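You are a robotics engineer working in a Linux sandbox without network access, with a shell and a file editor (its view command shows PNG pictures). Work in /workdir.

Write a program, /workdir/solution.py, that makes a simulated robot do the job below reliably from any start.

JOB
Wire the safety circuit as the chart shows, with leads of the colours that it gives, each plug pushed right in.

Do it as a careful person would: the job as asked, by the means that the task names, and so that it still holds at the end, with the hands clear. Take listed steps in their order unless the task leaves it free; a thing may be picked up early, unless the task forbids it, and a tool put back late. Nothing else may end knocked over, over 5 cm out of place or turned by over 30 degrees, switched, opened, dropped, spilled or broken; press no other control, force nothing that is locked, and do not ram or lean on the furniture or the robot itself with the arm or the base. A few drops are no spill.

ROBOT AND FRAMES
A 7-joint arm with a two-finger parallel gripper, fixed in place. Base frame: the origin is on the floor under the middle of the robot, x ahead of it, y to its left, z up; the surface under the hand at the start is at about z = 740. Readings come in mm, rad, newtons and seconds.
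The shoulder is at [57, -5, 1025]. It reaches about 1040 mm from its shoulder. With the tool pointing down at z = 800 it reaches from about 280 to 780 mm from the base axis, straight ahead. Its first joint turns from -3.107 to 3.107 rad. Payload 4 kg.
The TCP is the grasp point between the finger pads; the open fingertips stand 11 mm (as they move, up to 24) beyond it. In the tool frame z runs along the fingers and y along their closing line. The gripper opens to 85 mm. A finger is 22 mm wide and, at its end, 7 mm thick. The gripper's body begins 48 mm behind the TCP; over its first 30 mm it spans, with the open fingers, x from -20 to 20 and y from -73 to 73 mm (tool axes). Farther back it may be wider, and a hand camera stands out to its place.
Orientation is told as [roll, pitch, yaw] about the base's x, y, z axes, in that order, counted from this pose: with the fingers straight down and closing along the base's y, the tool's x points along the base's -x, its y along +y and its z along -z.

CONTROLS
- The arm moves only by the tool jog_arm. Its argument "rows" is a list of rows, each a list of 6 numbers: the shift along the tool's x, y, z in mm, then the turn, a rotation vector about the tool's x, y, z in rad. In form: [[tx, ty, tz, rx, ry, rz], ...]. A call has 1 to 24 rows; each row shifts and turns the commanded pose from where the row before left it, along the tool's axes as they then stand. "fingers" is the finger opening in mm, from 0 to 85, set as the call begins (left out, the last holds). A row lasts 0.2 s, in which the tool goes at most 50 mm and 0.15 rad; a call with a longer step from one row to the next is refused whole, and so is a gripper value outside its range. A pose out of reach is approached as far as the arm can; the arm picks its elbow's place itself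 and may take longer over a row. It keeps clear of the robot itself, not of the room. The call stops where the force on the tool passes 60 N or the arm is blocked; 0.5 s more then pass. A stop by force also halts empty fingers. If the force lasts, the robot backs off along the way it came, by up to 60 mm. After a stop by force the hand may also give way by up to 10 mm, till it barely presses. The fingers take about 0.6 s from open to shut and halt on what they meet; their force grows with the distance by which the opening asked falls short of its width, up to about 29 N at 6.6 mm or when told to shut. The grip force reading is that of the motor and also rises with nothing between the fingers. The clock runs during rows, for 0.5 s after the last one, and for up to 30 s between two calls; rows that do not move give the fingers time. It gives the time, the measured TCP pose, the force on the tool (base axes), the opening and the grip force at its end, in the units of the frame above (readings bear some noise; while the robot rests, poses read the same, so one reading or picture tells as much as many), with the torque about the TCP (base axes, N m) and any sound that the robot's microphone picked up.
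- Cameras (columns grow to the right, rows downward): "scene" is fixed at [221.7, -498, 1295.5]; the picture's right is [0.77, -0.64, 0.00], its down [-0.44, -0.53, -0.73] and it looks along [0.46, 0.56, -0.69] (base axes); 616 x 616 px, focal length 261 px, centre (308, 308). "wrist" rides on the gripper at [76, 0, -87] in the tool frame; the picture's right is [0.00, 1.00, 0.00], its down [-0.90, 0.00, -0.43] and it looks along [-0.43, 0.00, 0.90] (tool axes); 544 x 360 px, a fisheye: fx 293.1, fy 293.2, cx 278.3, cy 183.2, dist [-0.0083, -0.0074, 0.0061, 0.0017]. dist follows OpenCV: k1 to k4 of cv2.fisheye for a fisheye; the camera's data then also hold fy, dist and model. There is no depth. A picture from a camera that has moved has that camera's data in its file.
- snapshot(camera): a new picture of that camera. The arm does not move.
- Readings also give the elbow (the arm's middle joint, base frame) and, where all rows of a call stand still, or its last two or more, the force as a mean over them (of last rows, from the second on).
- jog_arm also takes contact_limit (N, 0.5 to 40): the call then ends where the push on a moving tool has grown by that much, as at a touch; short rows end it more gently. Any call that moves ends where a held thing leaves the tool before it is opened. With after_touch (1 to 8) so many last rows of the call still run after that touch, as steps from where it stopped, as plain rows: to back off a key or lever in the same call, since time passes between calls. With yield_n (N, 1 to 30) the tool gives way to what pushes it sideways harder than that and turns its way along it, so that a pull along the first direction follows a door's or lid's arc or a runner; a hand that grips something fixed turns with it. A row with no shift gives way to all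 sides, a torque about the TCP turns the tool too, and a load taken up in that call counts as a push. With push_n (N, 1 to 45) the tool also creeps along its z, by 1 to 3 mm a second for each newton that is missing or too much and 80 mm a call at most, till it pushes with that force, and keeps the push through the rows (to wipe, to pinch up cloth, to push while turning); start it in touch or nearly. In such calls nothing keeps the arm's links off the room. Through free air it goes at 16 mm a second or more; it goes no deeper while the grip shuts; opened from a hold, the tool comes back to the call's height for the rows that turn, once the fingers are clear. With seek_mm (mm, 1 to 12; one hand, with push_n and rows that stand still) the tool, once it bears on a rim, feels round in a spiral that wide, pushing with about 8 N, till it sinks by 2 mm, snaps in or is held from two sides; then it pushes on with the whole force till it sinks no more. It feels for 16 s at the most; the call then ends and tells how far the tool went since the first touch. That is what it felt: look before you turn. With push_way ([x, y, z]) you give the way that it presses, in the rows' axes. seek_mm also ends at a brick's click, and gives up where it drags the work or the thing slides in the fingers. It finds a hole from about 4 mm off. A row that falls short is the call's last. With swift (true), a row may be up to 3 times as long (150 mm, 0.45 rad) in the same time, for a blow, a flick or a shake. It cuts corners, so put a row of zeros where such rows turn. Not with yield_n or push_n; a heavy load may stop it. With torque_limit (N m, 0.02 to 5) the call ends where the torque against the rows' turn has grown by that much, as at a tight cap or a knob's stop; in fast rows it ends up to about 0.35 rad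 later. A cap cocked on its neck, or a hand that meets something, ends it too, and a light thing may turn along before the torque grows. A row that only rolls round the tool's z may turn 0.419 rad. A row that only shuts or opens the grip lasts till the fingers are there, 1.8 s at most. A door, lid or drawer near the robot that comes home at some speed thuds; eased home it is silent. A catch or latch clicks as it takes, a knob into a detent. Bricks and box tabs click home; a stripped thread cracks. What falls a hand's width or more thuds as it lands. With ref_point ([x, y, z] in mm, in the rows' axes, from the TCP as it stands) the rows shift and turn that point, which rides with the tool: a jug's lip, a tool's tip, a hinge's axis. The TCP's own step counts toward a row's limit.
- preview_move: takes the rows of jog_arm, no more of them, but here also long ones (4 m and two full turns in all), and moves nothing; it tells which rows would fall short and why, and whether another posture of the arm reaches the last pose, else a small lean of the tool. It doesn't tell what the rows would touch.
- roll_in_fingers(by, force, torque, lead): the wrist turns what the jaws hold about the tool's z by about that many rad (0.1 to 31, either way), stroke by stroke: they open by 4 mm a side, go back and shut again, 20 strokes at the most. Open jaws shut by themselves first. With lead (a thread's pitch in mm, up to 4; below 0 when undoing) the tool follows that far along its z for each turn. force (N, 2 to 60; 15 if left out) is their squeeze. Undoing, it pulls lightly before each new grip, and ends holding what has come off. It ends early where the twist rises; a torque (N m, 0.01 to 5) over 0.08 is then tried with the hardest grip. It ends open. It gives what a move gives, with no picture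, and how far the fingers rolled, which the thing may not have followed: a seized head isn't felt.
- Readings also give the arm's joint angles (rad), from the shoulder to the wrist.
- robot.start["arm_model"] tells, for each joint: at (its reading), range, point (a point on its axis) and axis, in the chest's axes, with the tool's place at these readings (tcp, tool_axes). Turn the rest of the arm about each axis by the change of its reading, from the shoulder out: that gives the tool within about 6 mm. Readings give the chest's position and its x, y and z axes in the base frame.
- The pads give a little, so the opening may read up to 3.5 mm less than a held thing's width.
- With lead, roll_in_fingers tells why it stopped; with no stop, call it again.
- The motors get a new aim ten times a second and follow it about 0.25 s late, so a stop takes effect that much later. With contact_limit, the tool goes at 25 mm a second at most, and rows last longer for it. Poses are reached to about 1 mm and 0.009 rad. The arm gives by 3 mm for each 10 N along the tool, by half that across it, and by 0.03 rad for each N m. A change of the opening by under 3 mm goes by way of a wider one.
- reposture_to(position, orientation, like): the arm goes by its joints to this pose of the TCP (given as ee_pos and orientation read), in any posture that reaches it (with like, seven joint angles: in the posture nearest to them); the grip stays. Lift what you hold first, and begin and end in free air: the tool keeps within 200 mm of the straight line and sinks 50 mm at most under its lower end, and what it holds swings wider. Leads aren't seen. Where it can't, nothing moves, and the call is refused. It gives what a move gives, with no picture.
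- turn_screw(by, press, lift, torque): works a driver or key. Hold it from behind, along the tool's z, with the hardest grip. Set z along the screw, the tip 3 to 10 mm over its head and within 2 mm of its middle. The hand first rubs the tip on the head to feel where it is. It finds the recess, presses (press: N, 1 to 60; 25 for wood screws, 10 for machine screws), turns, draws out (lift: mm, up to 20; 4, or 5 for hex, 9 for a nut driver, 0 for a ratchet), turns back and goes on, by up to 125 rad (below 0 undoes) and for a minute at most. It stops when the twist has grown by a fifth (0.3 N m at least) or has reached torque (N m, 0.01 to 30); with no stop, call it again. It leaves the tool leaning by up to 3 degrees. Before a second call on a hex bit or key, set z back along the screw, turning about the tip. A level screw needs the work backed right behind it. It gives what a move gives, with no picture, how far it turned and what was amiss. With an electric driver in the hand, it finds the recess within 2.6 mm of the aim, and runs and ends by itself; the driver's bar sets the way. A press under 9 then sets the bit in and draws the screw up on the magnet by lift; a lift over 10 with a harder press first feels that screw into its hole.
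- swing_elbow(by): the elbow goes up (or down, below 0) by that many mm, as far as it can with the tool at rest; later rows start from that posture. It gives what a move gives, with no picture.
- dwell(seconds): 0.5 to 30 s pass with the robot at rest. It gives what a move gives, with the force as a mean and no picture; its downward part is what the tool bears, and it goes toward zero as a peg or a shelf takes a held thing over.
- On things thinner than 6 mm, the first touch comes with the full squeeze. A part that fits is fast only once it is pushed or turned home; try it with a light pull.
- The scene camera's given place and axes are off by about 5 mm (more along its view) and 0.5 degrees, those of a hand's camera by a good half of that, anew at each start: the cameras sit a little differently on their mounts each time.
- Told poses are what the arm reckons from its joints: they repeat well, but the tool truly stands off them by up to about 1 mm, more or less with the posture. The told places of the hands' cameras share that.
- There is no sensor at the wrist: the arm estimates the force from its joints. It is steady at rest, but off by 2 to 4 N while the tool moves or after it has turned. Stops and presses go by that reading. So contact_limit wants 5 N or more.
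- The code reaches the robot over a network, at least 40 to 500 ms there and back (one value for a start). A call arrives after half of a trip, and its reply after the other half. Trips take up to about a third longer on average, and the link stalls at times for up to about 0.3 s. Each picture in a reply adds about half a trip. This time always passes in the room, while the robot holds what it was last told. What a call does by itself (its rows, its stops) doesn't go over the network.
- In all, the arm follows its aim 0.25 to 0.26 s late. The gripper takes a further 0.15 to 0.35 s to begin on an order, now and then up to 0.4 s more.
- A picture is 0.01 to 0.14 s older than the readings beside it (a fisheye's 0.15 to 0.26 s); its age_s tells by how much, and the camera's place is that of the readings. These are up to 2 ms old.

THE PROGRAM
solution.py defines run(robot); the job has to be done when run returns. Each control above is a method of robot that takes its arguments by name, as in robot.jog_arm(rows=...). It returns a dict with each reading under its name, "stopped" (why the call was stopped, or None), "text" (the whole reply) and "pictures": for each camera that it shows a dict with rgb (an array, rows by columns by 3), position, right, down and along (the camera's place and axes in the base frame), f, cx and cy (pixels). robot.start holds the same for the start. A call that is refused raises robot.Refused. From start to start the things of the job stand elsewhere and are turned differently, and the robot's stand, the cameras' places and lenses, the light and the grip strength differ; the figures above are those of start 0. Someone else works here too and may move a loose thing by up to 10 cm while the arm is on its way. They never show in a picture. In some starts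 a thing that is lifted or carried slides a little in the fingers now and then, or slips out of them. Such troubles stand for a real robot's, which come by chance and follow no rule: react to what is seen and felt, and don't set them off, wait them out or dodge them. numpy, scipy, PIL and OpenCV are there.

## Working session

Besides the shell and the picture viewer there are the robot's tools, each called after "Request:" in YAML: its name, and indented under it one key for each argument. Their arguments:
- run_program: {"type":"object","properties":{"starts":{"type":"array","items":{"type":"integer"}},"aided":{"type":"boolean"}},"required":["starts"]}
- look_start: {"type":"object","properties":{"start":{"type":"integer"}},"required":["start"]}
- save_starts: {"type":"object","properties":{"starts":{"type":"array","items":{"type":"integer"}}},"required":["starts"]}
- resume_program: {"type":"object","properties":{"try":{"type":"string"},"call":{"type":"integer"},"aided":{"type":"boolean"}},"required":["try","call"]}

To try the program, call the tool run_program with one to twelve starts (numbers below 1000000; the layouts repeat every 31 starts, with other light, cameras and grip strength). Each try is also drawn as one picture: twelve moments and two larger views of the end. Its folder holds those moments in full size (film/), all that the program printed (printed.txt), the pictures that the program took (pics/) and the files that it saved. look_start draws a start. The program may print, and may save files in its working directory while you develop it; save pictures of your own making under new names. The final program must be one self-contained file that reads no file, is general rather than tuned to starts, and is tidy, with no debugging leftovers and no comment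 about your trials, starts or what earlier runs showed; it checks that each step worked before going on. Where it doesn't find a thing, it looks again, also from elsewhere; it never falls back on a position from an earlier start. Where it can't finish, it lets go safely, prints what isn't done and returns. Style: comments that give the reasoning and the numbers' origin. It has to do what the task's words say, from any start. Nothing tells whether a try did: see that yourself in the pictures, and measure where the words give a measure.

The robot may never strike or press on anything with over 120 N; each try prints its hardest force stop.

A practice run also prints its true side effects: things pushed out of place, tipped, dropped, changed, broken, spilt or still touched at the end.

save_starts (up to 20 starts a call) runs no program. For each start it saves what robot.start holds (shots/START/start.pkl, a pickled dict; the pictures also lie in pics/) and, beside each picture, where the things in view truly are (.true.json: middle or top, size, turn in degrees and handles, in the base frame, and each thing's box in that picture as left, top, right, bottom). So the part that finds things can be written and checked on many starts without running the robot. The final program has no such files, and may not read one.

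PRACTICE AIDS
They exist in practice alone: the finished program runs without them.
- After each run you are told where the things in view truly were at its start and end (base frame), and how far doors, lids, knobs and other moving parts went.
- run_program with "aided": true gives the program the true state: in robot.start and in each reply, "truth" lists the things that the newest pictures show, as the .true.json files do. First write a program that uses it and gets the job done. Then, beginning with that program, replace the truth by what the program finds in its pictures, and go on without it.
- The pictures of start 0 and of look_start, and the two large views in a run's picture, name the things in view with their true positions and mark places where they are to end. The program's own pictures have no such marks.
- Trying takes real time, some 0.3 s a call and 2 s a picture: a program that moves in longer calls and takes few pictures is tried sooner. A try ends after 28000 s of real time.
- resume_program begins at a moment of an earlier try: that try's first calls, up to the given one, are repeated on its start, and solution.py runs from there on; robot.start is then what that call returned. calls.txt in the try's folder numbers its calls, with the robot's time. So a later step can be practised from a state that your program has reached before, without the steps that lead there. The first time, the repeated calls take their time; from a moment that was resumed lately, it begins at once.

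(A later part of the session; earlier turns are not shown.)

View /workdir/v/a.png

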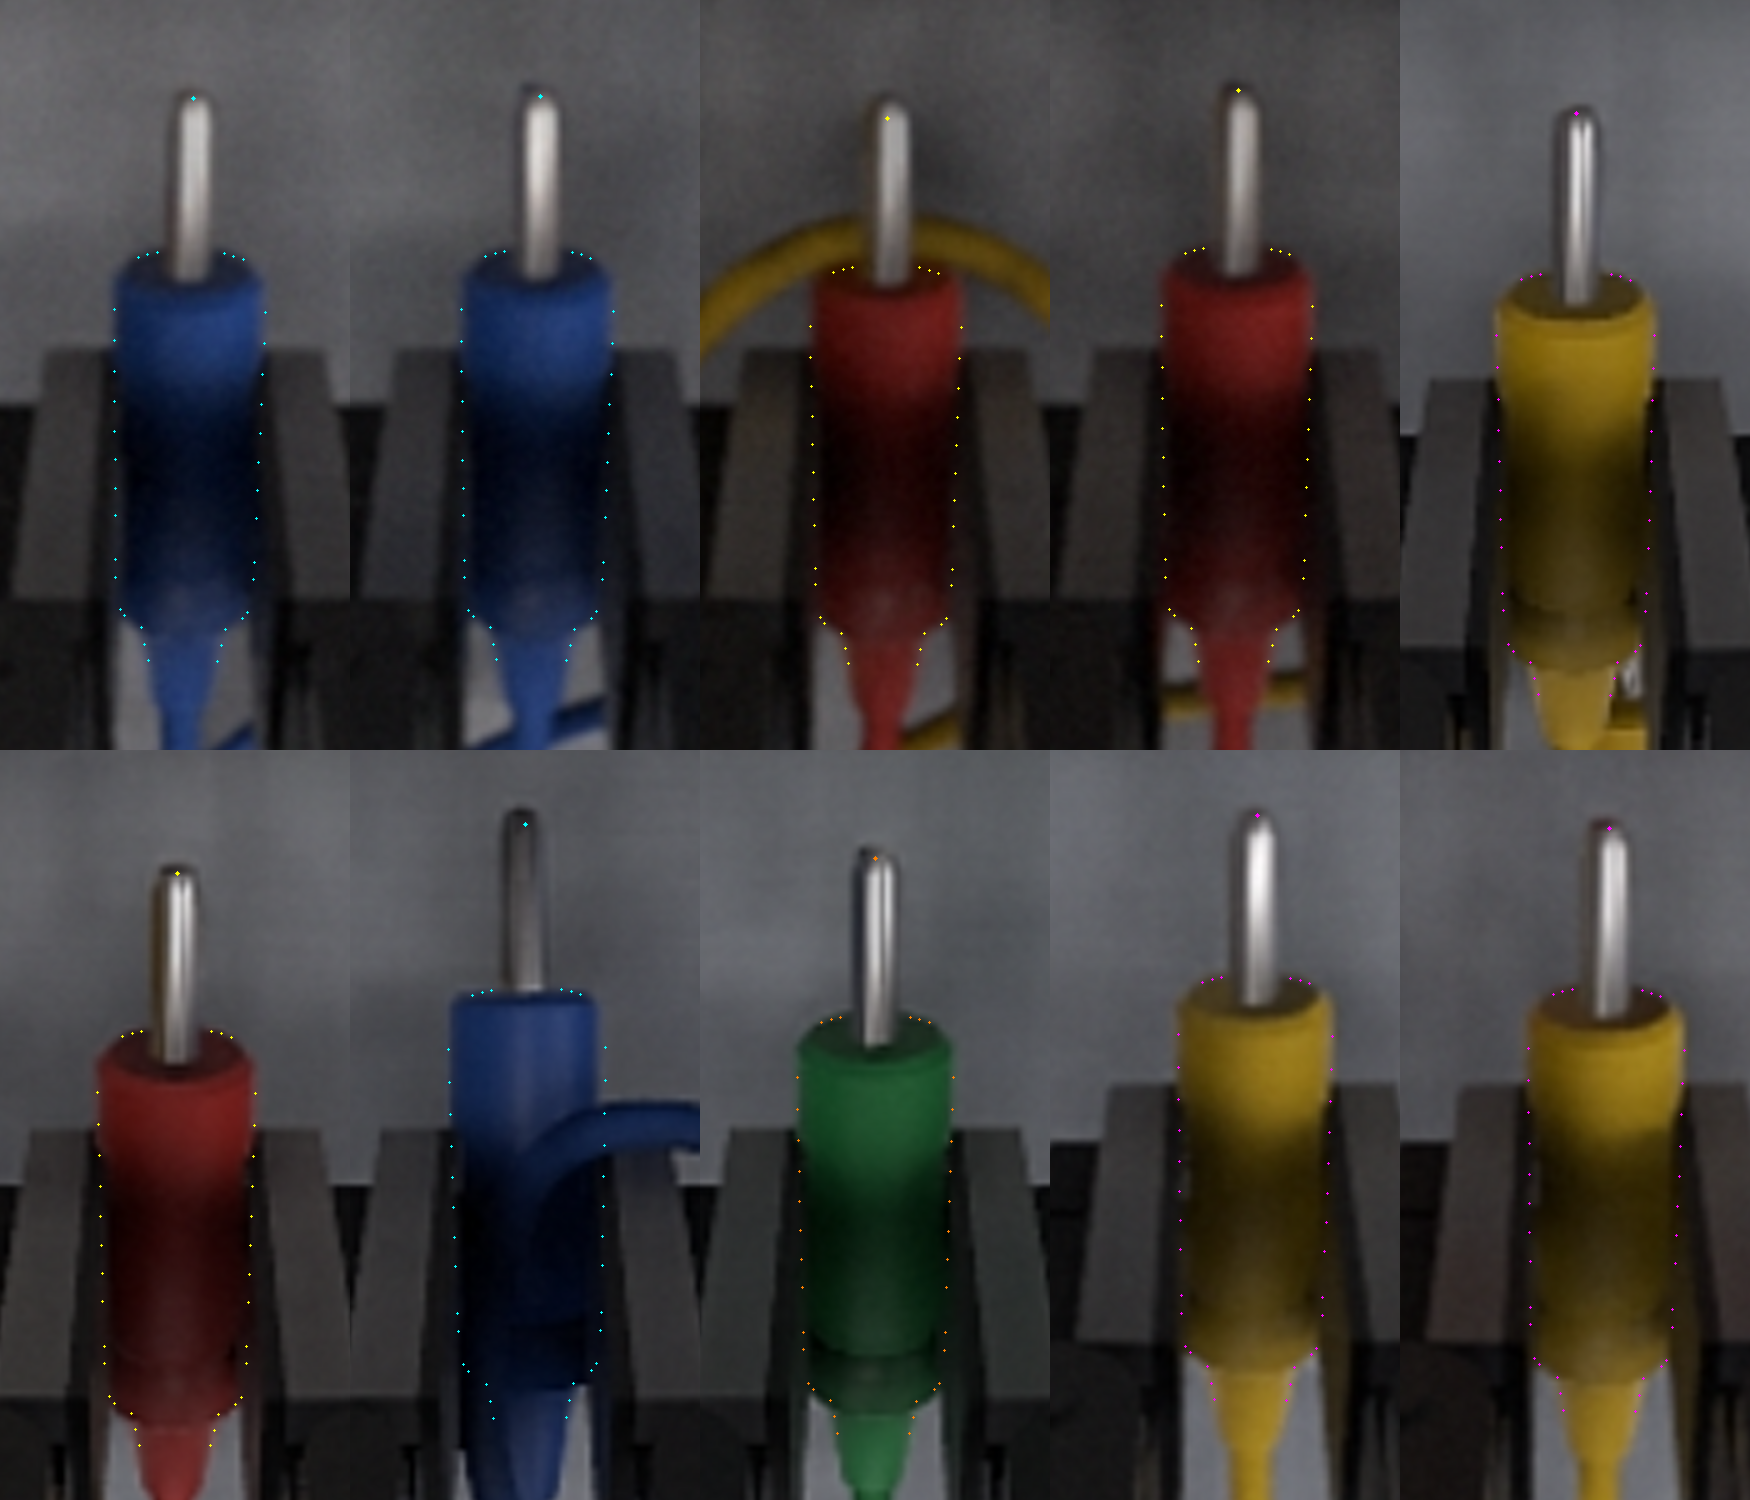

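```bash
cd /workdir && cat mk.sh && wc -l src/* && cat src/p1_base.py src/p2_arm.py
```

```text
#!/bin/bash
# ./mk.sh [final] ; EXTRA=file appends a test run()
if [ "$1" = final ]; then cat src/p*.py | grep -v '^\s*dbg(' > solution.py; else cat src/p*.py $EXTRA src/hook.py > solution.py; fi
python -m py_compile solution.py && wc -l solution.py
   27 src/hook.py
  171 src/p1_base.py
   92 src/p2_arm.py
  188 src/p3_board.py
  330 src/p4_leads.py
  100 src/p5_grasp.py
  316 src/p6_job.py
 1224 total
"""Wire the safety circuit: read the chart, then plug the leads in one by one.

All lengths are in mm and all angles in rad, in the robot's base frame.
"""
import itertools
from dataclasses import dataclass

import cv2
import numpy as np
from scipy import ndimage
from scipy.optimize import least_squares
from scipy.spatial import cKDTree
from scipy.spatial.transform import Rotation

# The shapes below were measured in calibrated pictures of the wrist camera.

# The board: its sockets from left to right, and how far left of its middle each one is.
SOCKET_NAMES = ["STOP A", "STOP B", "GATE A", "GATE B", *"12345678",
                "RESET A", "RESET B", "LAMP A", "LAMP B"]
SOCKET_LEFT = np.array([289, 255, 202, 168, 119, 85, 51, 17,
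                        -17, -51, -85, -119, -168, -202, -255, -289], float)
SOCKET_HEIGHT = 34.0        # over the table
MODULE_HEIGHT = 60.0
BOARD_HALF_WIDTH = 332.0    # of its base plate
MODULE_LEFT = {"yellow": 272, "red": 185, "blue": -185, "green": -272}

# A plug, along its axis from where the cable enters: boot, barrel, pin.
BARREL_START, BARREL_END, PIN_END = 10.0, 43.0, 59.0
BARREL_MIDDLE = (BARREL_START + BARREL_END) / 2
PLUG_RADIUS = 6.5
CABLE_RADIUS = 2.0
CABLE_LENGTH = 337.0

# Hue (degrees) and saturation of the leads, once the table is balanced to grey.
COLOURS = {"red": (3, 0.68), "yellow": (44, 0.73), "blue": (219, 0.64), "green": (133, 0.54)}

# The arm, from its arm_model, and the gripper.
WRIST_TO_TCP = 310.0
WRIST_REACH = 712.0         # from the shoulder; at 735 the elbow is straight
FINGER_TIP = 24.1           # beyond the TCP when nearly shut, found by touching the table
FINGER_HALF_WIDTH = 11.0
FINGER_THICKNESS = 7.0
OPEN = 85
LOOK_DOWN = 0.44            # the lean at which the camera looks straight down

TABLE = 740.0               # roughly, as the task gives it; it is measured along with the board
UP = np.array([0.0, 0.0, 1.0])


class Setback(Exception):
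    """A step did not work, but may after a fresh look."""


class GiveUp(Exception):
    """The job cannot go on."""


def unit(v):
    return v / np.maximum(np.linalg.norm(v, axis=-1, keepdims=True), 1e-9)


def wrap(angle):
    return (angle + np.pi) % (2 * np.pi) - np.pi


def heading(yaw, climb=0.0):
    return np.array([np.cos(yaw) * np.cos(climb), np.sin(yaw) * np.cos(climb), np.sin(climb)])


def hand_axes(yaw, lean, roll=0.0):
    """The tool's axes as columns, with the camera on the side that yaw points to.

    With lean the fingers point ahead of straight down; roll turns them about that level heading.
    """
    return Rotation.from_euler("yxz", [-lean, roll, yaw]).as_matrix() @ np.diag([1.0, -1.0, -1.0])


def nearest_rotation(matrix):
    u, _, vt = np.linalg.svd(matrix)
    return u @ vt


def sample(image, uv, outside=0.0):
    """Bilinear samples of a one-channel image at (column, row) places."""
    return ndimage.map_coordinates(image, [uv[..., 1], uv[..., 0]], order=1, cval=outside)


def peak_offset(before, peak, after):
    """Where the parabola through three neighbouring samples has its top."""
    return (before - after) / (2 * min(before - 2 * peak + after, -1e-9))


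# ---------------------------------------------------------------- pictures

class Shot:
    """A picture of the wrist camera with its fisheye model."""

    def __init__(self, data, camera, tool, mount_error):
        self.rgb = np.asarray(data["rgb"], np.float32)
        self.value = self.rgb.max(axis=2)
        self.tool = tool
        self.focal = np.array([data["f"], data.get("fy", data["f"])])
        self.centre = np.array([data["cx"], data["cy"]])
        self.distortion = np.array([*data["dist"][::-1], 1.0])
        self.told_origin, self.told_axes = camera
        self.correct(mount_error)
        self.cover = self._colour_cover()
        self.coloured = sum(self.cover.values())
        # The gripper is black and has no fine parts.
        dark = (self.value < 0.42 * np.median(self.value)) & (self.coloured < 0.5)
        self.hidden = ndimage.binary_dilation(ndimage.binary_opening(dark, iterations=4),
                                              iterations=8).astype(np.float32)

    def correct(self, mount_error):
        """Apply the camera's shift and turn on its mount (six numbers, in its own axes)."""
        self.origin = self.told_origin + mount_error[:3] @ self.told_axes
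        self.axes = Rotation.from_rotvec(mount_error[3:]).as_matrix() @ self.told_axes

    def _colour_cover(self):
        """For each lead colour, the share of each pixel that has this colour."""
        grey = (self.value - self.rgb.min(axis=2) < 0.25 * self.value) & (self.value > 70)
        cast = np.median(unit(self.rgb[grey]), axis=0) if grey.any() else np.ones(3)
        balanced = (self.rgb * cast.mean() / cast).astype(np.float32)
        hue, saturation, value = cv2.split(cv2.cvtColor(balanced, cv2.COLOR_RGB2HSV))
        # Near black, saturation is only grain.
        saturation *= np.minimum(value / 45, 1)
        cover = {}
        for name, (own_hue, own_saturation) in COLOURS.items():
            near = np.clip((24 - np.abs((hue - own_hue + 180) % 360 - 180)) / 8, 0, 1)
            cover[name] = near * np.clip((saturation - 0.08) / (own_saturation - 0.14), 0, 1)
        return cover

    def project(self, points):
        q = (np.asarray(points, float) - self.origin) @ self.axes.T
        radius = np.maximum(np.hypot(q[..., 0], q[..., 1]), 1e-9)
        angle = np.arctan2(radius, q[..., 2])
        bent = angle * np.polyval(self.distortion, angle ** 2)
        return q[..., :2] * (bent / radius)[..., None] * self.focal + self.centre

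    def rays(self, pixels):
        m = (np.asarray(pixels, float) - self.centre) / self.focal
        angle = bent = np.linalg.norm(m, axis=-1, keepdims=True)
        for _ in range(5):
            angle = bent / np.polyval(self.distortion, angle ** 2)
        return np.concatenate([unit(m) * np.sin(angle), np.cos(angle)], axis=-1) @ self.axes

    def on_level(self, pixels, z):
        rays = self.rays(pixels)
        return self.origin + rays * (z - self.origin[2]) / rays[..., 2:]

    def shows(self, points, margin=4):
        uv = self.project(points)
        size = np.array(self.value.shape[::-1])
        return np.all((uv > margin) & (uv < size - 1 - margin), axis=-1)

    def shows_plainly(self, points):
        return self.shows(points).all() and not sample(self.hidden, self.project(points)).any()

    def flatten(self, images, points, outside=0.0):
        """Resample images of this shot on a grid of points in space."""
        uv = self.project(points).astype(np.float32)
        return [cv2.remap(image, uv[..., 0], uv[..., 1], cv2.INTER_LINEAR, borderValue=outside)
                for image in images]


def grid(origin, row_axis, rows, column_axis, columns):
    """Points of a plane: origin + rows[i] * row_axis + columns[j] * column_axis."""
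    return (origin + np.asarray(rows)[:, None, None] * row_axis
            + np.asarray(columns)[None, :, None] * column_axis)


# ---------------------------------------------------------------- the arm

class Arm:
    """Moves to poses in the base frame and takes pictures."""

    def __init__(self, robot):
        self.robot = robot
        self.shoulder = (np.array(robot.start["chest position"], float)
                         + robot.start["arm_model"]["point"][1])
        self._note(robot.start)
        self._aim = self.position, self.axes
        self.camera = (robot.start["pictures"]["wrist"]["position"] - self.position) @ self.axes
        self.mount_error = np.zeros(6)
        self._mounts = []
        self.heard = ""

    def _note(self, reply):
        self.position = np.array(reply["ee_pos"], float)
        self.axes = Rotation.from_euler("xyz", reply["orientation"]).as_matrix() * [-1, 1, -1]
        self.force = np.array(reply["ft_force"], float)
        self.gap = float(reply["finger_gap"])
        self.wrist_angle = reply["joint angles"][6]

    def _rows(self, poses, step):
        """Rows through the poses; the last ones are shorter, so that the arm ends at rest."""
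        rows = []
        position, axes = self._aim
        for index, (goal, goal_axes) in enumerate(poses):
            shift, turn = goal - position, Rotation.from_matrix(axes.T @ goal_axes).as_rotvec()
            need = max(np.linalg.norm(shift) / step, np.linalg.norm(turn) / 0.14, 0.01)
            shares = [1.0] * int(np.ceil(need))
            if index == len(poses) - 1 and np.linalg.norm(shift) / len(shares) > 10:
                shares += [0.5, 0.15]
            for share in np.array(shares) / sum(shares):
                rows.append([*(share * shift @ axes).tolist(), *(share * turn).tolist()])
                axes = axes @ Rotation.from_rotvec(share * turn).as_matrix()
            position = goal
        return rows

    def follow(self, poses, step=45, wait=0, pressing=False, **options):
        """Go through (position, axes) poses. Returns False if the call was stopped.

        Rows count from the commanded pose. In free air that is taken to be the measured one,
        which keeps errors from adding up; when pressing, it lies beyond it.
        """
        rows = self._rows(poses, step) + [[0.0] * 6] * wait
        for first in range(0, len(rows), 24):
            reply = self.robot.jog_arm(rows=rows[first:first + 24], **options)
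            self._note(reply)
            self.heard += "".join(line for line in reply["text"].splitlines() if "heard" in line)
            if reply["stopped"]:
                self._aim = self.position, self.axes
                return False
        self._aim = poses[-1]
        if not pressing and np.linalg.norm(self.force) < 4:
            self._aim = self.position, self.axes
        return True

    def move(self, position, axes=None, **options):
        return self.follow([(position, self._aim[1] if axes is None else axes)], **options)

    def settle(self, position, axes, **options):
        """Move in free air, and correct what friction in the joints has left over."""
        for _ in range(3):
            if not self.move(position, axes, wait=1, **options):
                raise Setback("the hand was stopped on its way")
            if np.abs(self.position - position).max() < 0.6:
                break
        if np.linalg.norm(self.position - position) > 3:
            raise Setback("the hand did not get there")

    def set_fingers(self, gap):
        self.follow([self._aim], wait=1, pressing=True, fingers=gap)

    def look(self):
        data = self.robot.snapshot(camera="wrist")["pictures"]["wrist"]
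        camera_axes = nearest_rotation([data["right"], data["down"], data["along"]])
        # The camera's axes are told more finely than the tool's, so the tool's are taken from
        # them, by way of the mean turn between the two.
        self._mounts.append(camera_axes @ self.axes)
        axes = camera_axes.T @ nearest_rotation(np.sum(self._mounts, axis=0))
        camera = self.position + axes @ self.camera, camera_axes
        return Shot(data, camera, (self.position, axes), self.mount_error)

    def to_wrist(self, position, axes):
        """The line from the shoulder to the wrist, with the tool at this pose."""
        return position - WRIST_TO_TCP * axes[:, 2] - self.shoulder

    def spare_reach(self, position, axes):
        return WRIST_REACH - np.linalg.norm(self.to_wrist(position, axes))
```

```bash
cd /workdir && cat src/p3_board.py
```

```text
# ---------------------------------------------------------------- the board and the chart

class Board:
    """The row of modules; its origin is on the socket faces, at the middle of the socket row."""

    def __init__(self, origin, yaw):
        self.origin, self.yaw = np.array(origin, float), float(yaw)
        self.inward, self.left = heading(yaw), heading(yaw + np.pi / 2)
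        self.table = self.origin[2] - SOCKET_HEIGHT
        self.sockets = self.origin + SOCKET_LEFT[:, None] * self.left

    def point(self, inward, left, height):
        return self.origin + inward * self.inward + left * self.left + (height - SOCKET_HEIGHT) * UP

    def local(self, points):
        """Coordinates as point() takes them."""
        axes = np.array([self.inward, self.left, UP])
        return (points - self.origin) @ axes.T + SOCKET_HEIGHT * UP


def find_board(shot, table):
    """Find the board roughly by its modules: coloured front, white label, coloured top."""
    cell = 3.0
    reach = np.arange(-200, 201) * cell
    inward, left = np.meshgrid(np.arange(31) * cell, np.arange(-115, 116) * cell, indexing="ij")
    middle = shot.on_level(shot.centre, table)
    # Height, span from the front, and sign of each part's colour.
    parts = [(48, (0, 3), 1), (MODULE_HEIGHT, (5, 35), -1), (MODULE_HEIGHT, (42, 78), 1)]
    best_score, best = 0.0, None
    for yaw in np.radians(np.arange(-30, 31, 2)):
        points = grid(middle, heading(yaw), reach[70:-70], heading(yaw + np.pi / 2), reach)
        score = 0
        for height, (near, far), sign in parts:
            covers = shot.flatten([shot.cover[name] for name in MODULE_LEFT], points + height * UP)
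            for cover, own_left in zip(covers, MODULE_LEFT.values()):
                patch = np.float32((np.abs(left - own_left) < 40) & (inward >= near) & (inward <= far))
                score = score + sign * cv2.matchTemplate(cover, patch / patch.sum(), cv2.TM_CCORR)
        i, j = np.unravel_index(score.argmax(), score.shape)
        if score[i, j] > best_score:
            best_score, best = score[i, j], Board(points[i, j + 115] + SOCKET_HEIGHT * UP, yaw)
    # A module in full view scores about 1.6.
    return best if best_score > len(MODULE_LEFT) else None


def find_sockets(shot, board, search):
    """Pixels of the sockets' middles, by index, sought within search of where board has them."""
    cell = 1 / 3
    radius = np.hypot(*np.meshgrid(*[np.arange(-28, 29) * cell] * 2))
    # A socket is a dark hole inside a dark ring.
    light = ((radius > 2.4) & (radius < 4.6)) | (radius > 7.5)
    pattern = cv2.GaussianBlur(light.astype(np.float32), (0, 0), 1.7)
    half = int(search / cell)
    offsets = np.arange(-half - 28, half + 29) * cell
    found = {}
    for index, socket in enumerate(board.sockets):
        if not shot.shows(socket, margin=20):
            continue
        face, = shot.flatten([shot.value], grid(socket, UP, offsets, board.left, offsets))
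        score = cv2.matchTemplate(face, pattern, cv2.TM_CCOEFF_NORMED)
        i, j = np.unravel_index(score.argmax(), score.shape)
        if score[i, j] > 0.72 and 0 < i < 2 * half and 0 < j < 2 * half:
            up = i - half + peak_offset(*score[i - 1:i + 2, j])
            left = j - half + peak_offset(*score[i, j - 1:j + 2])
            found[index] = shot.project(socket + cell * (up * UP + left * board.left))
    return found


def find_pad_edges(shots):
    """Points on the open pads' outline: where they are, where they show, and the edges' normals."""
    shot = shots[0]
    # The dark fingers stay put in the picture while the background changes.
    lightest = np.max([each.value / np.median(each.value) for each in shots], axis=0).clip(0, 1)
    edges = [((-6, 42.5, 10.8), (5, 42.5, 10.8)),           # the pad's end, in the tool's axes
             ((-10.2, 42.5, 6), (-10.2, 42.5, -10)),        # its far side
             ((11, 44.5, 7.0), (11, 48, 7.0))]              # its near corner
    position, axes = shot.tool
    points = np.array([np.linspace(*edge, 6) * [1, side, 1] for edge in edges for side in (1, -1)])
    points = position + points @ axes.T
    pixels = shot.project(points)
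    normals = unit(np.gradient(pixels, axis=1))[..., ::-1] * [1, -1]
    offsets = np.arange(-7, 7, 0.1)
    profiles = sample(lightest, pixels[:, :, None] + offsets[:, None] * normals[:, :, None])
    steepness = np.abs(ndimage.gaussian_filter1d(profiles, 7, order=1))
    found = pixels + offsets[steepness.argmax(axis=-1), None] * normals
    return points, found, normals


def calibrate(shots, board):
    """Fit the board's pose and the camera's error on its mount to the sockets and the pads."""
    guess = np.r_[np.zeros(6), board.origin, board.yaw, np.zeros(3 * len(shots))]
    # The pads are so near that they can only be found once the mount is roughly known.
    for search, pad_weight in ((14, 0), (5, 2), (5, 2)):
        seen = [find_sockets(shot, board, search) for shot in shots]
        pad_points, pad_pixels, pad_normals = find_pad_edges(shots)

        def misfit(x):
            sockets = Board(x[6:9], x[9]).sockets
            # The mount is off by about 3 mm and 0.3 degrees, each told pose by some tenths of a mm.
            parts = [x[:3] / 4, x[3:6] / 0.007, x[10:] / 0.3]
            for shot, found, slip in zip(shots, seen, x[10:].reshape(-1, 3)):
                shot.correct(x[:6])
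                if found:
                    pixels = shot.project(sockets[list(found)] + slip)
                    parts.append((pixels - list(found.values())).ravel() / 0.2)
            off_edge = np.sum((shots[0].project(pad_points) - pad_pixels) * pad_normals, axis=-1)
            return np.concatenate(parts + [pad_weight * off_edge.ravel()])

        guess = least_squares(misfit, guess, loss="soft_l1", x_scale="jac").x
        errors = misfit(guess)
        board = Board(guess[6:9], guess[9])
    if sum(len(found) >= 3 for found in seen) < 4 or np.median(np.abs(errors)) > 2:
        return None
    return board, guess[:6]


def find_chart(shot, table):
    """The chart's frame (origin, right, up), from the eight colour swatches of its list.

    They stand in two columns 205.4 apart and four rows 28.55 apart, the lowest 27 over the table,
    on a card that leans back by 30 degrees. The origin is the lower left swatch.
    """
    swatches = np.array(list(itertools.product((0, 205.4), 28.55 * np.arange(4))))

    def frame(x):
        return x[:3], heading(x[3] - np.pi / 2), heading(x[3], x[4])

    def pixels(x):
        origin, right, up = frame(x)
        return shot.project(origin + swatches @ [right, up])

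    blobs = []
    for cover in shot.cover.values():
        _, _, stats, middles = cv2.connectedComponentsWithStats((cover > 0.6).astype(np.uint8))
        area, box = stats[:, 4], stats[:, 2] * stats[:, 3]
        blobs += list(middles[(area > 25) & (area < 900) & (area > 0.5 * box)])
    if len(blobs) < len(swatches):
        return None
    blobs, slope = np.array(blobs), np.pi / 3
    tree = cKDTree(blobs)
    guesses = []
    for left, right in itertools.permutations(shot.on_level(blobs, table + 27), 2):
        if abs(np.linalg.norm(right - left) - swatches[-1, 0]) < 12:
            guesses.append(np.r_[left, np.arctan2(*(right - left)[1::-1]) + np.pi / 2, slope])
    if not guesses:
        return None
    guess = min(guesses, key=lambda x: tree.query(pixels(x))[0].sum())
    matched = blobs[tree.query(pixels(guess))[1]]
    fit = least_squares(lambda x: np.r_[(pixels(x) - matched).ravel(), (x[4] - slope) / 0.01],
                        guess, x_scale="jac")
    return frame(fit.x) if np.abs(fit.fun).max() < 2 else None


def read_chart(shot, table):
    """The chart's wires as (colour, left socket, right socket), or None if it is not all plain.

    Its diagram shows the socket row at a scale of 0.637. Each wire goes down from one terminal,
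    across, and up to the other.
    """
    chart = find_chart(shot, table)
    if chart is None:
        return None
    origin, right, up = chart
    points = grid(origin + 185 * up + 180 * right, -up, np.arange(90), right, np.arange(-200, 201))
    terminals = np.round(200 - 0.637 * SOCKET_LEFT).astype(int)
    candidates = []
    for colour, cover in zip(shot.cover, shot.flatten(shot.cover.values(), points)):
        # The card is cream: only what is more coloured than its surroundings is a line.
        line = cv2.morphologyEx(cover, cv2.MORPH_TOPHAT, np.ones((13, 13)))
        line = cv2.dilate((line > 0.2).astype(np.float32), np.ones((5, 5)))
        legs = np.cumsum(line, axis=0) / np.arange(1, len(line) + 1)[:, None]
        below = np.roll(ndimage.uniform_filter1d(line, 11, axis=0), -10, axis=0)
        for a, b in itertools.combinations(range(len(terminals)), 2):
            first, last = terminals[a], terminals[b]
            drawn = np.minimum(line[:, first:last].mean(axis=1), legs[:, [first, last]].min(axis=1))
            # A line that runs on past a corner is some other wire's, crossing there.
            runs_on = np.maximum.reduce([below[:, first], below[:, last],
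                                         line[:, first - 15:first - 4].mean(axis=1),
                                         line[:, last + 5:last + 16].mean(axis=1)])
            score = (drawn - runs_on)[8:-10].max()
            candidates.append((score, colour, a, b))
    wires, taken = [], set()
    for score, colour, a, b in sorted(candidates, reverse=True):
        if score > 0.6 and not taken & {a, b}:
            wires.append((colour, a, b))
            taken |= {a, b}
    return sorted(wires, key=lambda wire: wire[1]) if len(taken) == len(terminals) else None
```

```bash
cd /workdir && cat src/p4_leads.py
```

```text
# ---------------------------------------------------------------- plugs and cables

@dataclass(eq=False)
class Plug:
    colour: str
    middle: np.ndarray          # of the barrel
    yaw: float                  # where the pin points
    climb: float = 0.0
    socket: int = None          # the one that it sits in
    support: float = 0.0        # the share of its outline that the pictures showed
    cable: np.ndarray = None    # points along its cable, from the boot on

    @property
    def axis(self):
        return heading(self.yaw, self.climb)

    def at(self, along):
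        return self.middle + np.multiply.outer(np.asarray(along) - BARREL_MIDDLE, self.axis)

    def take_pose(self, other):
        self.middle, self.yaw, self.climb = other.middle, other.yaw, other.climb
        self.socket = other.socket

    def distance(self, other):
        ends = [0, PIN_END]
        return np.linalg.norm(self.at(ends) - other.at(ends), axis=1).mean()


def seated_plug(board, colour, socket):
    middle = board.sockets[socket] - (BARREL_END - BARREL_MIDDLE) * board.inward
    return Plug(colour, middle, board.yaw, socket=socket)


def outline(plug, eye):
    """The coloured body's outline seen from eye: points, outward normals and weights.

    The last six points are on the rim of the barrel's front.
    """
    axis, sight = plug.axis, unit(eye - plug.middle)
    side = unit(np.cross(axis, sight))
    # Of each round edge, this half shows farther toward the pin than the edge's middle.
    bulge = np.cross(side, axis) * np.sign((plug.at(BARREL_END) - eye) @ axis)
    rear_bulge = np.cross(side, axis) * np.sign((plug.at(BARREL_START) - eye) @ axis)
    parts, rim = [], []
    for way in (side, -side):
        parts += [(plug.at(s) + (3.1 + 0.16 * s) * way, way, 1) for s in (2, 4, 6)]
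        parts += [(plug.at(s) + PLUG_RADIUS * way, way, 1) for s in (12, 14, *range(19, 42, 3))]
        for t in (5.5, 6.0):
            shoulder = plug.at(BARREL_START) + t * way - np.sqrt(PLUG_RADIUS ** 2 - t * t) * rear_bulge
            parts.append((shoulder, way - axis, 1.5))
        for t in (3.0, 3.8, 4.6):
            point = plug.at(BARREL_END) + t * way + np.sqrt(PLUG_RADIUS ** 2 - t * t) * bulge
            rim.append((point, axis, 1.5))
    return [np.array(column) for column in zip(*parts, *rim)]


def find_edges(shot, plug, reach):
    """The edges within reach (mm) of a plug's outline: pixels, normals and how distinct they are."""
    points, outward, _ = outline(plug, shot.origin)
    pixels = shot.project(points)
    normals = unit(shot.project(points + 0.1 * outward) - pixels)
    reach = max(2.0, reach * shot.focal[0] / np.linalg.norm(plug.middle - shot.origin))
    offsets = np.arange(-reach - 3, reach + 3, 0.125)
    places = pixels[:, None] + offsets[:, None] * normals[:, None]
    own = sample(shot.cover[plug.colour], places)
    inside, outside = np.roll(own, 12, axis=1), np.roll(own, -12, axis=1)
    fading = -ndimage.gaussian_filter1d(own, 6, order=1) * 8
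    brightening = ndimage.gaussian_filter1d(np.log(sample(shot.value, places) + 10), 6, order=1) * 8
    # Against something of the same colour, only the shading tells where the plug ends.
    strength = (fading + np.abs(brightening) * outside) * (inside > 0.5)
    if unit(shot.origin - plug.at(BARREL_END)) @ plug.axis > 0.1:
        # The barrel's front shows, and it may be too dark to have a colour.
        strength[-6:] = (fading + brightening)[-6:]
    best = (strength * (1 - 0.5 * (offsets / reach) ** 2) * (np.abs(offsets) <= reach)).argmax(axis=1)
    distinct = np.clip(strength[np.arange(len(best)), best] / 0.15 - 0.2, 0, 1)
    return pixels + offsets[best, None] * normals, normals, distinct * shot.shows(points)


def fit_plug(shots, guess, prior):
    """Lay a plug's outline on the edges in the shots. prior(plug) gives further misfits."""
    def posed(x):
        return Plug(guess.colour, x[:3].copy(), wrap(x[3]), x[4])

    def off_edges(plug):
        for shot, (pixels, normals, distinct) in zip(shots, edges):
            points, _, weights = outline(plug, shot.origin)
            yield np.sum((shot.project(points) - pixels) * normals, axis=1), distinct, weights

    def misfit(x):
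        # Edges more than about half a pixel off count less and less: they are something else's.
        parts = [np.sign(off) * np.sqrt(np.log1p((off / 0.6) ** 2)) * distinct * weights
                 for off, distinct, weights in off_edges(posed(x))]
        return np.concatenate(parts + [prior(posed(x))])

    x = np.r_[guess.middle, guess.yaw, guess.climb]
    for reach in (3.5, 2.0, 1.2):
        edges = [find_edges(shot, posed(x), reach) for shot in shots]
        x = least_squares(misfit, x, x_scale=[1, 1, 1, 0.05, 0.05], max_nfev=12, ftol=1e-3).x
    plug = posed(x)
    plug.support = min(np.mean(distinct * (np.abs(off) < 1.2)) for off, distinct, _ in off_edges(plug))
    return plug


def lying_on(table):
    """The prior for a loose plug: likely flat on the table, but maybe on top of something."""
    def prior(plug):
        above = plug.at([BARREL_START, BARREL_END])[:, 2] - table - PLUG_RADIUS
        return np.where(above < 0, 2 * above, 2 * np.sqrt(np.log1p(above ** 2)))
    return prior


def plug_likeness(shot, colour, middles, axes):
    """How well plugs at these places explain the colours in the shot (1 at best)."""
    own = shot.cover[colour]
    own_or_covered = np.maximum(own, 0.75 * np.minimum(shot.coloured, 1))
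    sight = unit(middles - shot.origin)
    side = unit(np.cross(axes, sight))
    slant = np.abs(np.sum(axes * sight, axis=1))
    overhang = (PLUG_RADIUS * slant / np.sqrt(1.0001 - slant ** 2))[:, None]

    def mean(image, alongs, asides, shift=0.0):
        along, aside = np.array(list(itertools.product(alongs, asides)), float).T
        points = (middles[:, None] + (along - BARREL_MIDDLE + shift)[..., None] * axes[:, None]
                  + aside[:, None] * side[:, None])
        return sample(image, shot.project(points)).mean(axis=1)

    barrel = mean(own_or_covered, range(12, 42, 4), (-4.3, 0, 4.3))
    boot = mean(own_or_covered, (-3, 1, 4, 7), (-1, 1))
    flanks = mean(own, range(13, 42, 7), (-9, 9))
    shoulders = mean(own, (1, 5), (-7, 7), -0.5 * overhang)
    ahead = mean(own, (46, 50), (-4, 0, 4), overhang)
    return 2.0 * barrel + 0.6 * boot - 0.5 * flanks - 0.3 * shoulders - 0.5 * ahead - 1.6


def behind_board(shot, board, points):
    """Whether the board stands at, or in the line of sight to, these points."""
    shares = np.linspace(0, 1, 5)[:, None, None]
    top = board.table + 2 * MODULE_HEIGHT
    along = shares * (top - points[:, 2:]) / (shot.origin[2] - points[:, 2:])
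    inward, left, height = np.moveaxis(board.local(points + along * (shot.origin - points)), -1, 0)
    front = np.where(height > MODULE_HEIGHT + 5, 35, -2)
    return np.any((inward > front) & (np.abs(left) < 316), axis=0)


def find_plugs(shot, board, colour, seated):
    """The loose plugs of a colour in a shot, the most convincing first."""
    own = shot.cover[colour]
    rows, columns = np.nonzero(cv2.blur(own, (3, 3)) > 0.6)
    pixels = np.c_[columns, rows]
    pixels = pixels[shot.rays(pixels)[:, 2] < -0.6]
    spots = np.unique(np.round(shot.on_level(pixels, board.table + PLUG_RADIUS) / 2) * 2, axis=0)
    spots[:, 2] = board.table + PLUG_RADIUS
    spots = spots[~behind_board(shot, board, spots)]
    for plug in seated:
        image = shot.on_level(shot.project(plug.at(range(0, 50, 3))), board.table + PLUG_RADIUS)
        spots = spots[cKDTree(image).query(spots)[0] > 9]
    # A barrel is wider than a cable and narrower than a bin.
    ring = np.array([heading(angle) for angle in np.linspace(0, 2 * np.pi, 36, endpoint=False)])
    inner = sample(np.minimum(shot.coloured, 1), shot.project(spots[:, None] + 4.3 * ring[::3]))
    outer = sample(own, shot.project(spots[:, None] + 22 * ring[::2]))
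    spots = spots[(inner.mean(axis=1) > 0.8) & (outer.mean(axis=1) < 0.6)]
    middles, axes = np.repeat(spots, len(ring), axis=0), np.tile(ring, (len(spots), 1))
    likeness = plug_likeness(shot, colour, middles, axes)
    plugs = []
    for _ in range(12):
        if likeness.max(initial=0) < 0.3:
            break
        best = likeness.argmax()
        guess = Plug(colour, middles[best], np.arctan2(axes[best, 1], axes[best, 0]))
        plug = fit_plug([shot], guess, lying_on(board.table))
        spent = (np.linalg.norm(middles - guess.middle, axis=1) < 8) & (axes @ guess.axis > 0.8)
        if plug.support + likeness[best] > 0.95:
            if shot.shows_plainly(plug.at(range(0, 50, 5))):
                plugs.append((plug.support + likeness[best], plug))
            body = cKDTree(plug.at(range(4, 41, 2)))
            for along in (-12, 0, 12):
                spent |= body.query(middles + along * axes)[0] < 9
        likeness[spent] = 0
    dbg('   found', colour, [(round(float(sc), 2), np.round(p.middle).tolist(), round(float(np.degrees(p.yaw)))) for sc, p in plugs])
    return [plug for _, plug in sorted(plugs, key=lambda scored: -scored[0])]


def trace_cable(shot, board, start, ends):
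    """Follow the cable from a plug, by a beam search over smooth curves on its colour.

    Returns the cheapest curve as (cost, points) for each plug in ends that one of the right length
    reaches, and the cheapest first half of a cable.
    """
    step, beam = 5.0, 1200
    turns = np.radians([-40, -26, -15, -8, -3, 0, 3, 8, 15, 26, 40])
    own = cv2.GaussianBlur(shot.cover[start.colour], (0, 0), 0.7)
    # Under another cable, behind the fingers or outside the picture, it may or may not be there.
    unknown = 0.55
    maybe = np.maximum(np.minimum(cv2.GaussianBlur(shot.coloured, (0, 0), 0.7), 1), shot.hidden)
    toll = (1 - np.maximum(own, unknown * maybe)) ** 2
    for plug in (start, *ends):
        if plug.socket is None:
            first, last = np.round(shot.project(plug.at([15, 38]))).astype(int).tolist()
            width = 2 * PLUG_RADIUS * shot.focal[0] / np.linalg.norm(plug.middle - shot.origin)
            cv2.line(toll, first, last, (1 - unknown) ** 2, max(1, int(width)))

    def height(travelled):
        """From a raised plug the cable sinks to the table within about 130 mm."""
        floor = board.table + CABLE_RADIUS + 1
        return floor + (start.at(0)[2] - floor) * (1 + np.cos(min(travelled / 130, 1) * np.pi)) / 2

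    def curve(index):
        points = []
        for places, parents in reversed(history):
            points.append(places[index])
            index = parents[index]
        return np.array(points[::-1])

    places, headings, costs = start.at([0]), np.array([start.yaw + np.pi]), np.zeros(1)
    history, arrivals, first_half = [(places, [0])], {}, None
    for travelled in np.arange(step, CABLE_LENGTH + 45, step):
        parents = np.repeat(np.arange(len(costs)), len(turns))
        headings = (headings[:, None] + turns).ravel()
        places = places[parents] + step * np.c_[np.cos(headings), np.sin(headings), 0 * headings]
        places[:, 2] = height(travelled)
        inward, left, _ = board.local(places).T
        costs = ((costs[:, None] + 3 * turns ** 2).ravel()
                 + 3 * sample(toll, shot.project(places), (1 - unknown) ** 2)
                 + 3 * ((inward > 0) & (np.abs(left) < BOARD_HALF_WIDTH)))
        order = np.argsort(costs)[:5 * beam]
        cells = np.c_[places[order, :2] / 1.5, wrap(headings[order]) / 0.12].round() @ [1e6, 1e2, 1]
        keep = order[np.sort(np.unique(cells, return_index=True)[1])[:beam]]
        places, headings, costs = places[keep], headings[keep], costs[keep]
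        history.append((places, parents[keep]))
        if first_half is None and travelled > CABLE_LENGTH / 2:
            first_half = curve(0)
        for end in ends if travelled > CABLE_LENGTH - 45 else ():
            boot = shot.on_level(shot.project(end.at(0)), height(travelled))
            miss = np.linalg.norm(places - boot, axis=1)
            total = (costs + (miss / 4) ** 2 + 2 * wrap(headings - end.yaw) ** 2
                     + ((travelled - CABLE_LENGTH) / 12) ** 2 + 1e3 * (miss > 8))
            if total.min() < arrivals.get(end, [1e3])[0]:
                arrivals[end] = total.min(), curve(total.argmin())
    return arrivals, first_half


def pairings(indices):
    """All ways to join the indices in twos."""
    if not indices:
        return [frozenset()]
    first, *others = indices
    return [rest | {frozenset((first, other))} for other in others
            for rest in pairings([index for index in others if index != other])]


class Leads:
    """The leads of one colour: where their plugs are, and which two belong together."""

    def __init__(self, colour, wires, glimpsed):
        self.colour, self.wires, self.plugs = colour, wires, glimpsed
        self.count = 2 * len(wires)
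        self.doubts = None      # for each pairing, the evidence against it

    @property
    def seated(self):
        return [plug for plug in self.plugs if plug.socket is not None]

    @property
    def loose(self):
        return [plug for plug in self.plugs if plug.socket is None]

    @property
    def certainty(self):
        return min(sorted(self.doubts.values())[1:], default=np.inf)

    def _earlier_doubt(self, plugs, pairing):
        """What speaks against a pairing, apart from the newest picture."""
        if self.doubts is None:
            # Leads are laid out folded, so that their plugs are likely side by side.
            return sum(min(max(plugs[a].distance(plugs[b]) - 45, 0) / 5, 10) for a, b in pairing)
        # Plugs look alike: each is likely the one that was seen nearest to its place before.
        return min(sum(3 * np.log1p((new.distance(self.plugs[old]) / 8) ** 2)
                       for new, old in zip(plugs, order))
                   + min(self.doubts[frozenset(frozenset(order[i] for i in pair) for pair in pairing)], 30)
                   for order in itertools.permutations(range(self.count)))

    def update(self, plugs, shot, board):
        """Take over a full set of plugs and weigh the cables between them in the shot."""
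        traces = [trace_cable(shot, board, plug, [other for other in plugs if other is not plug])
                  for plug in plugs]

        def link(a, b):
            arrivals, first_half = traces[a]
            cost, points = arrivals.get(plugs[b], (np.inf, None))
            return (cost, points) if cost < 70 else (70, first_half)

        doubts = {pairing: self._earlier_doubt(plugs, pairing)
                  + sum(min(link(a, b)[0], link(b, a)[0]) for a, b in pairing)
                  for pairing in pairings(range(self.count))}
        best = min(doubts, key=doubts.get)
        self.doubts = {pairing: doubt - doubts[best] for pairing, doubt in doubts.items()}
        self.plugs = plugs
        for a, b in best:
            plugs[a].cable, plugs[b].cable = link(a, b)[1], link(b, a)[1]
        dbg('PAIR', self.colour, [(p.socket, np.round(p.middle[:2]).tolist(), round(float(np.degrees(p.yaw)))) for p in plugs], [([(a, b, round(float(min(link(a, b)[0], link(b, a)[0])))) for a, b in k], round(float(v), 1)) for k, v in self.doubts.items()])

    def plan(self, board):
        """For each wire that is not made yet, the (plug, socket) moves that make it, in order."""
        def effort(left, right, wire):
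            total = 0.0
            for plug, socket in zip((left, right), wire):
                # Only strong evidence is a reason to pull a plug out again.
                total += 100 * (plug.socket not in (None, socket))
                total += (np.linalg.norm(plug.middle - board.sockets[socket]) / 150) ** 2
            # Seen from the plug for the left socket, an untwisted lead bends to the left.
            steps = np.diff(left.cable, axis=0)
            bend = np.unwrap(np.arctan2(steps[:, 1], steps[:, 0]))
            return total + 2 * (bend[-1] < bend[0])

        options = []
        for order in itertools.permutations(range(self.count)):
            pairs = list(zip(order[::2], order[1::2]))
            leads = [(self.plugs[a], self.plugs[b]) for a, b in pairs]
            options.append((5 * self.doubts[frozenset(map(frozenset, pairs))]
                            + sum(effort(*lead, wire) for lead, wire in zip(leads, self.wires)), leads))
        plans = {}
        for lead, wire in zip(min(options, key=lambda option: option[0])[1], self.wires):
            moves = [(plug, socket) for plug, socket in zip(lead, wire) if plug.socket != socket]
            # The plug that is ahead in the way of travel goes first, so that the two never cross.
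            travel = sum((board.sockets[socket] - plug.middle) @ board.left for plug, socket in moves)
            if moves:
                plans[wire] = moves if travel > 0 else moves[::-1]
        return plans
```

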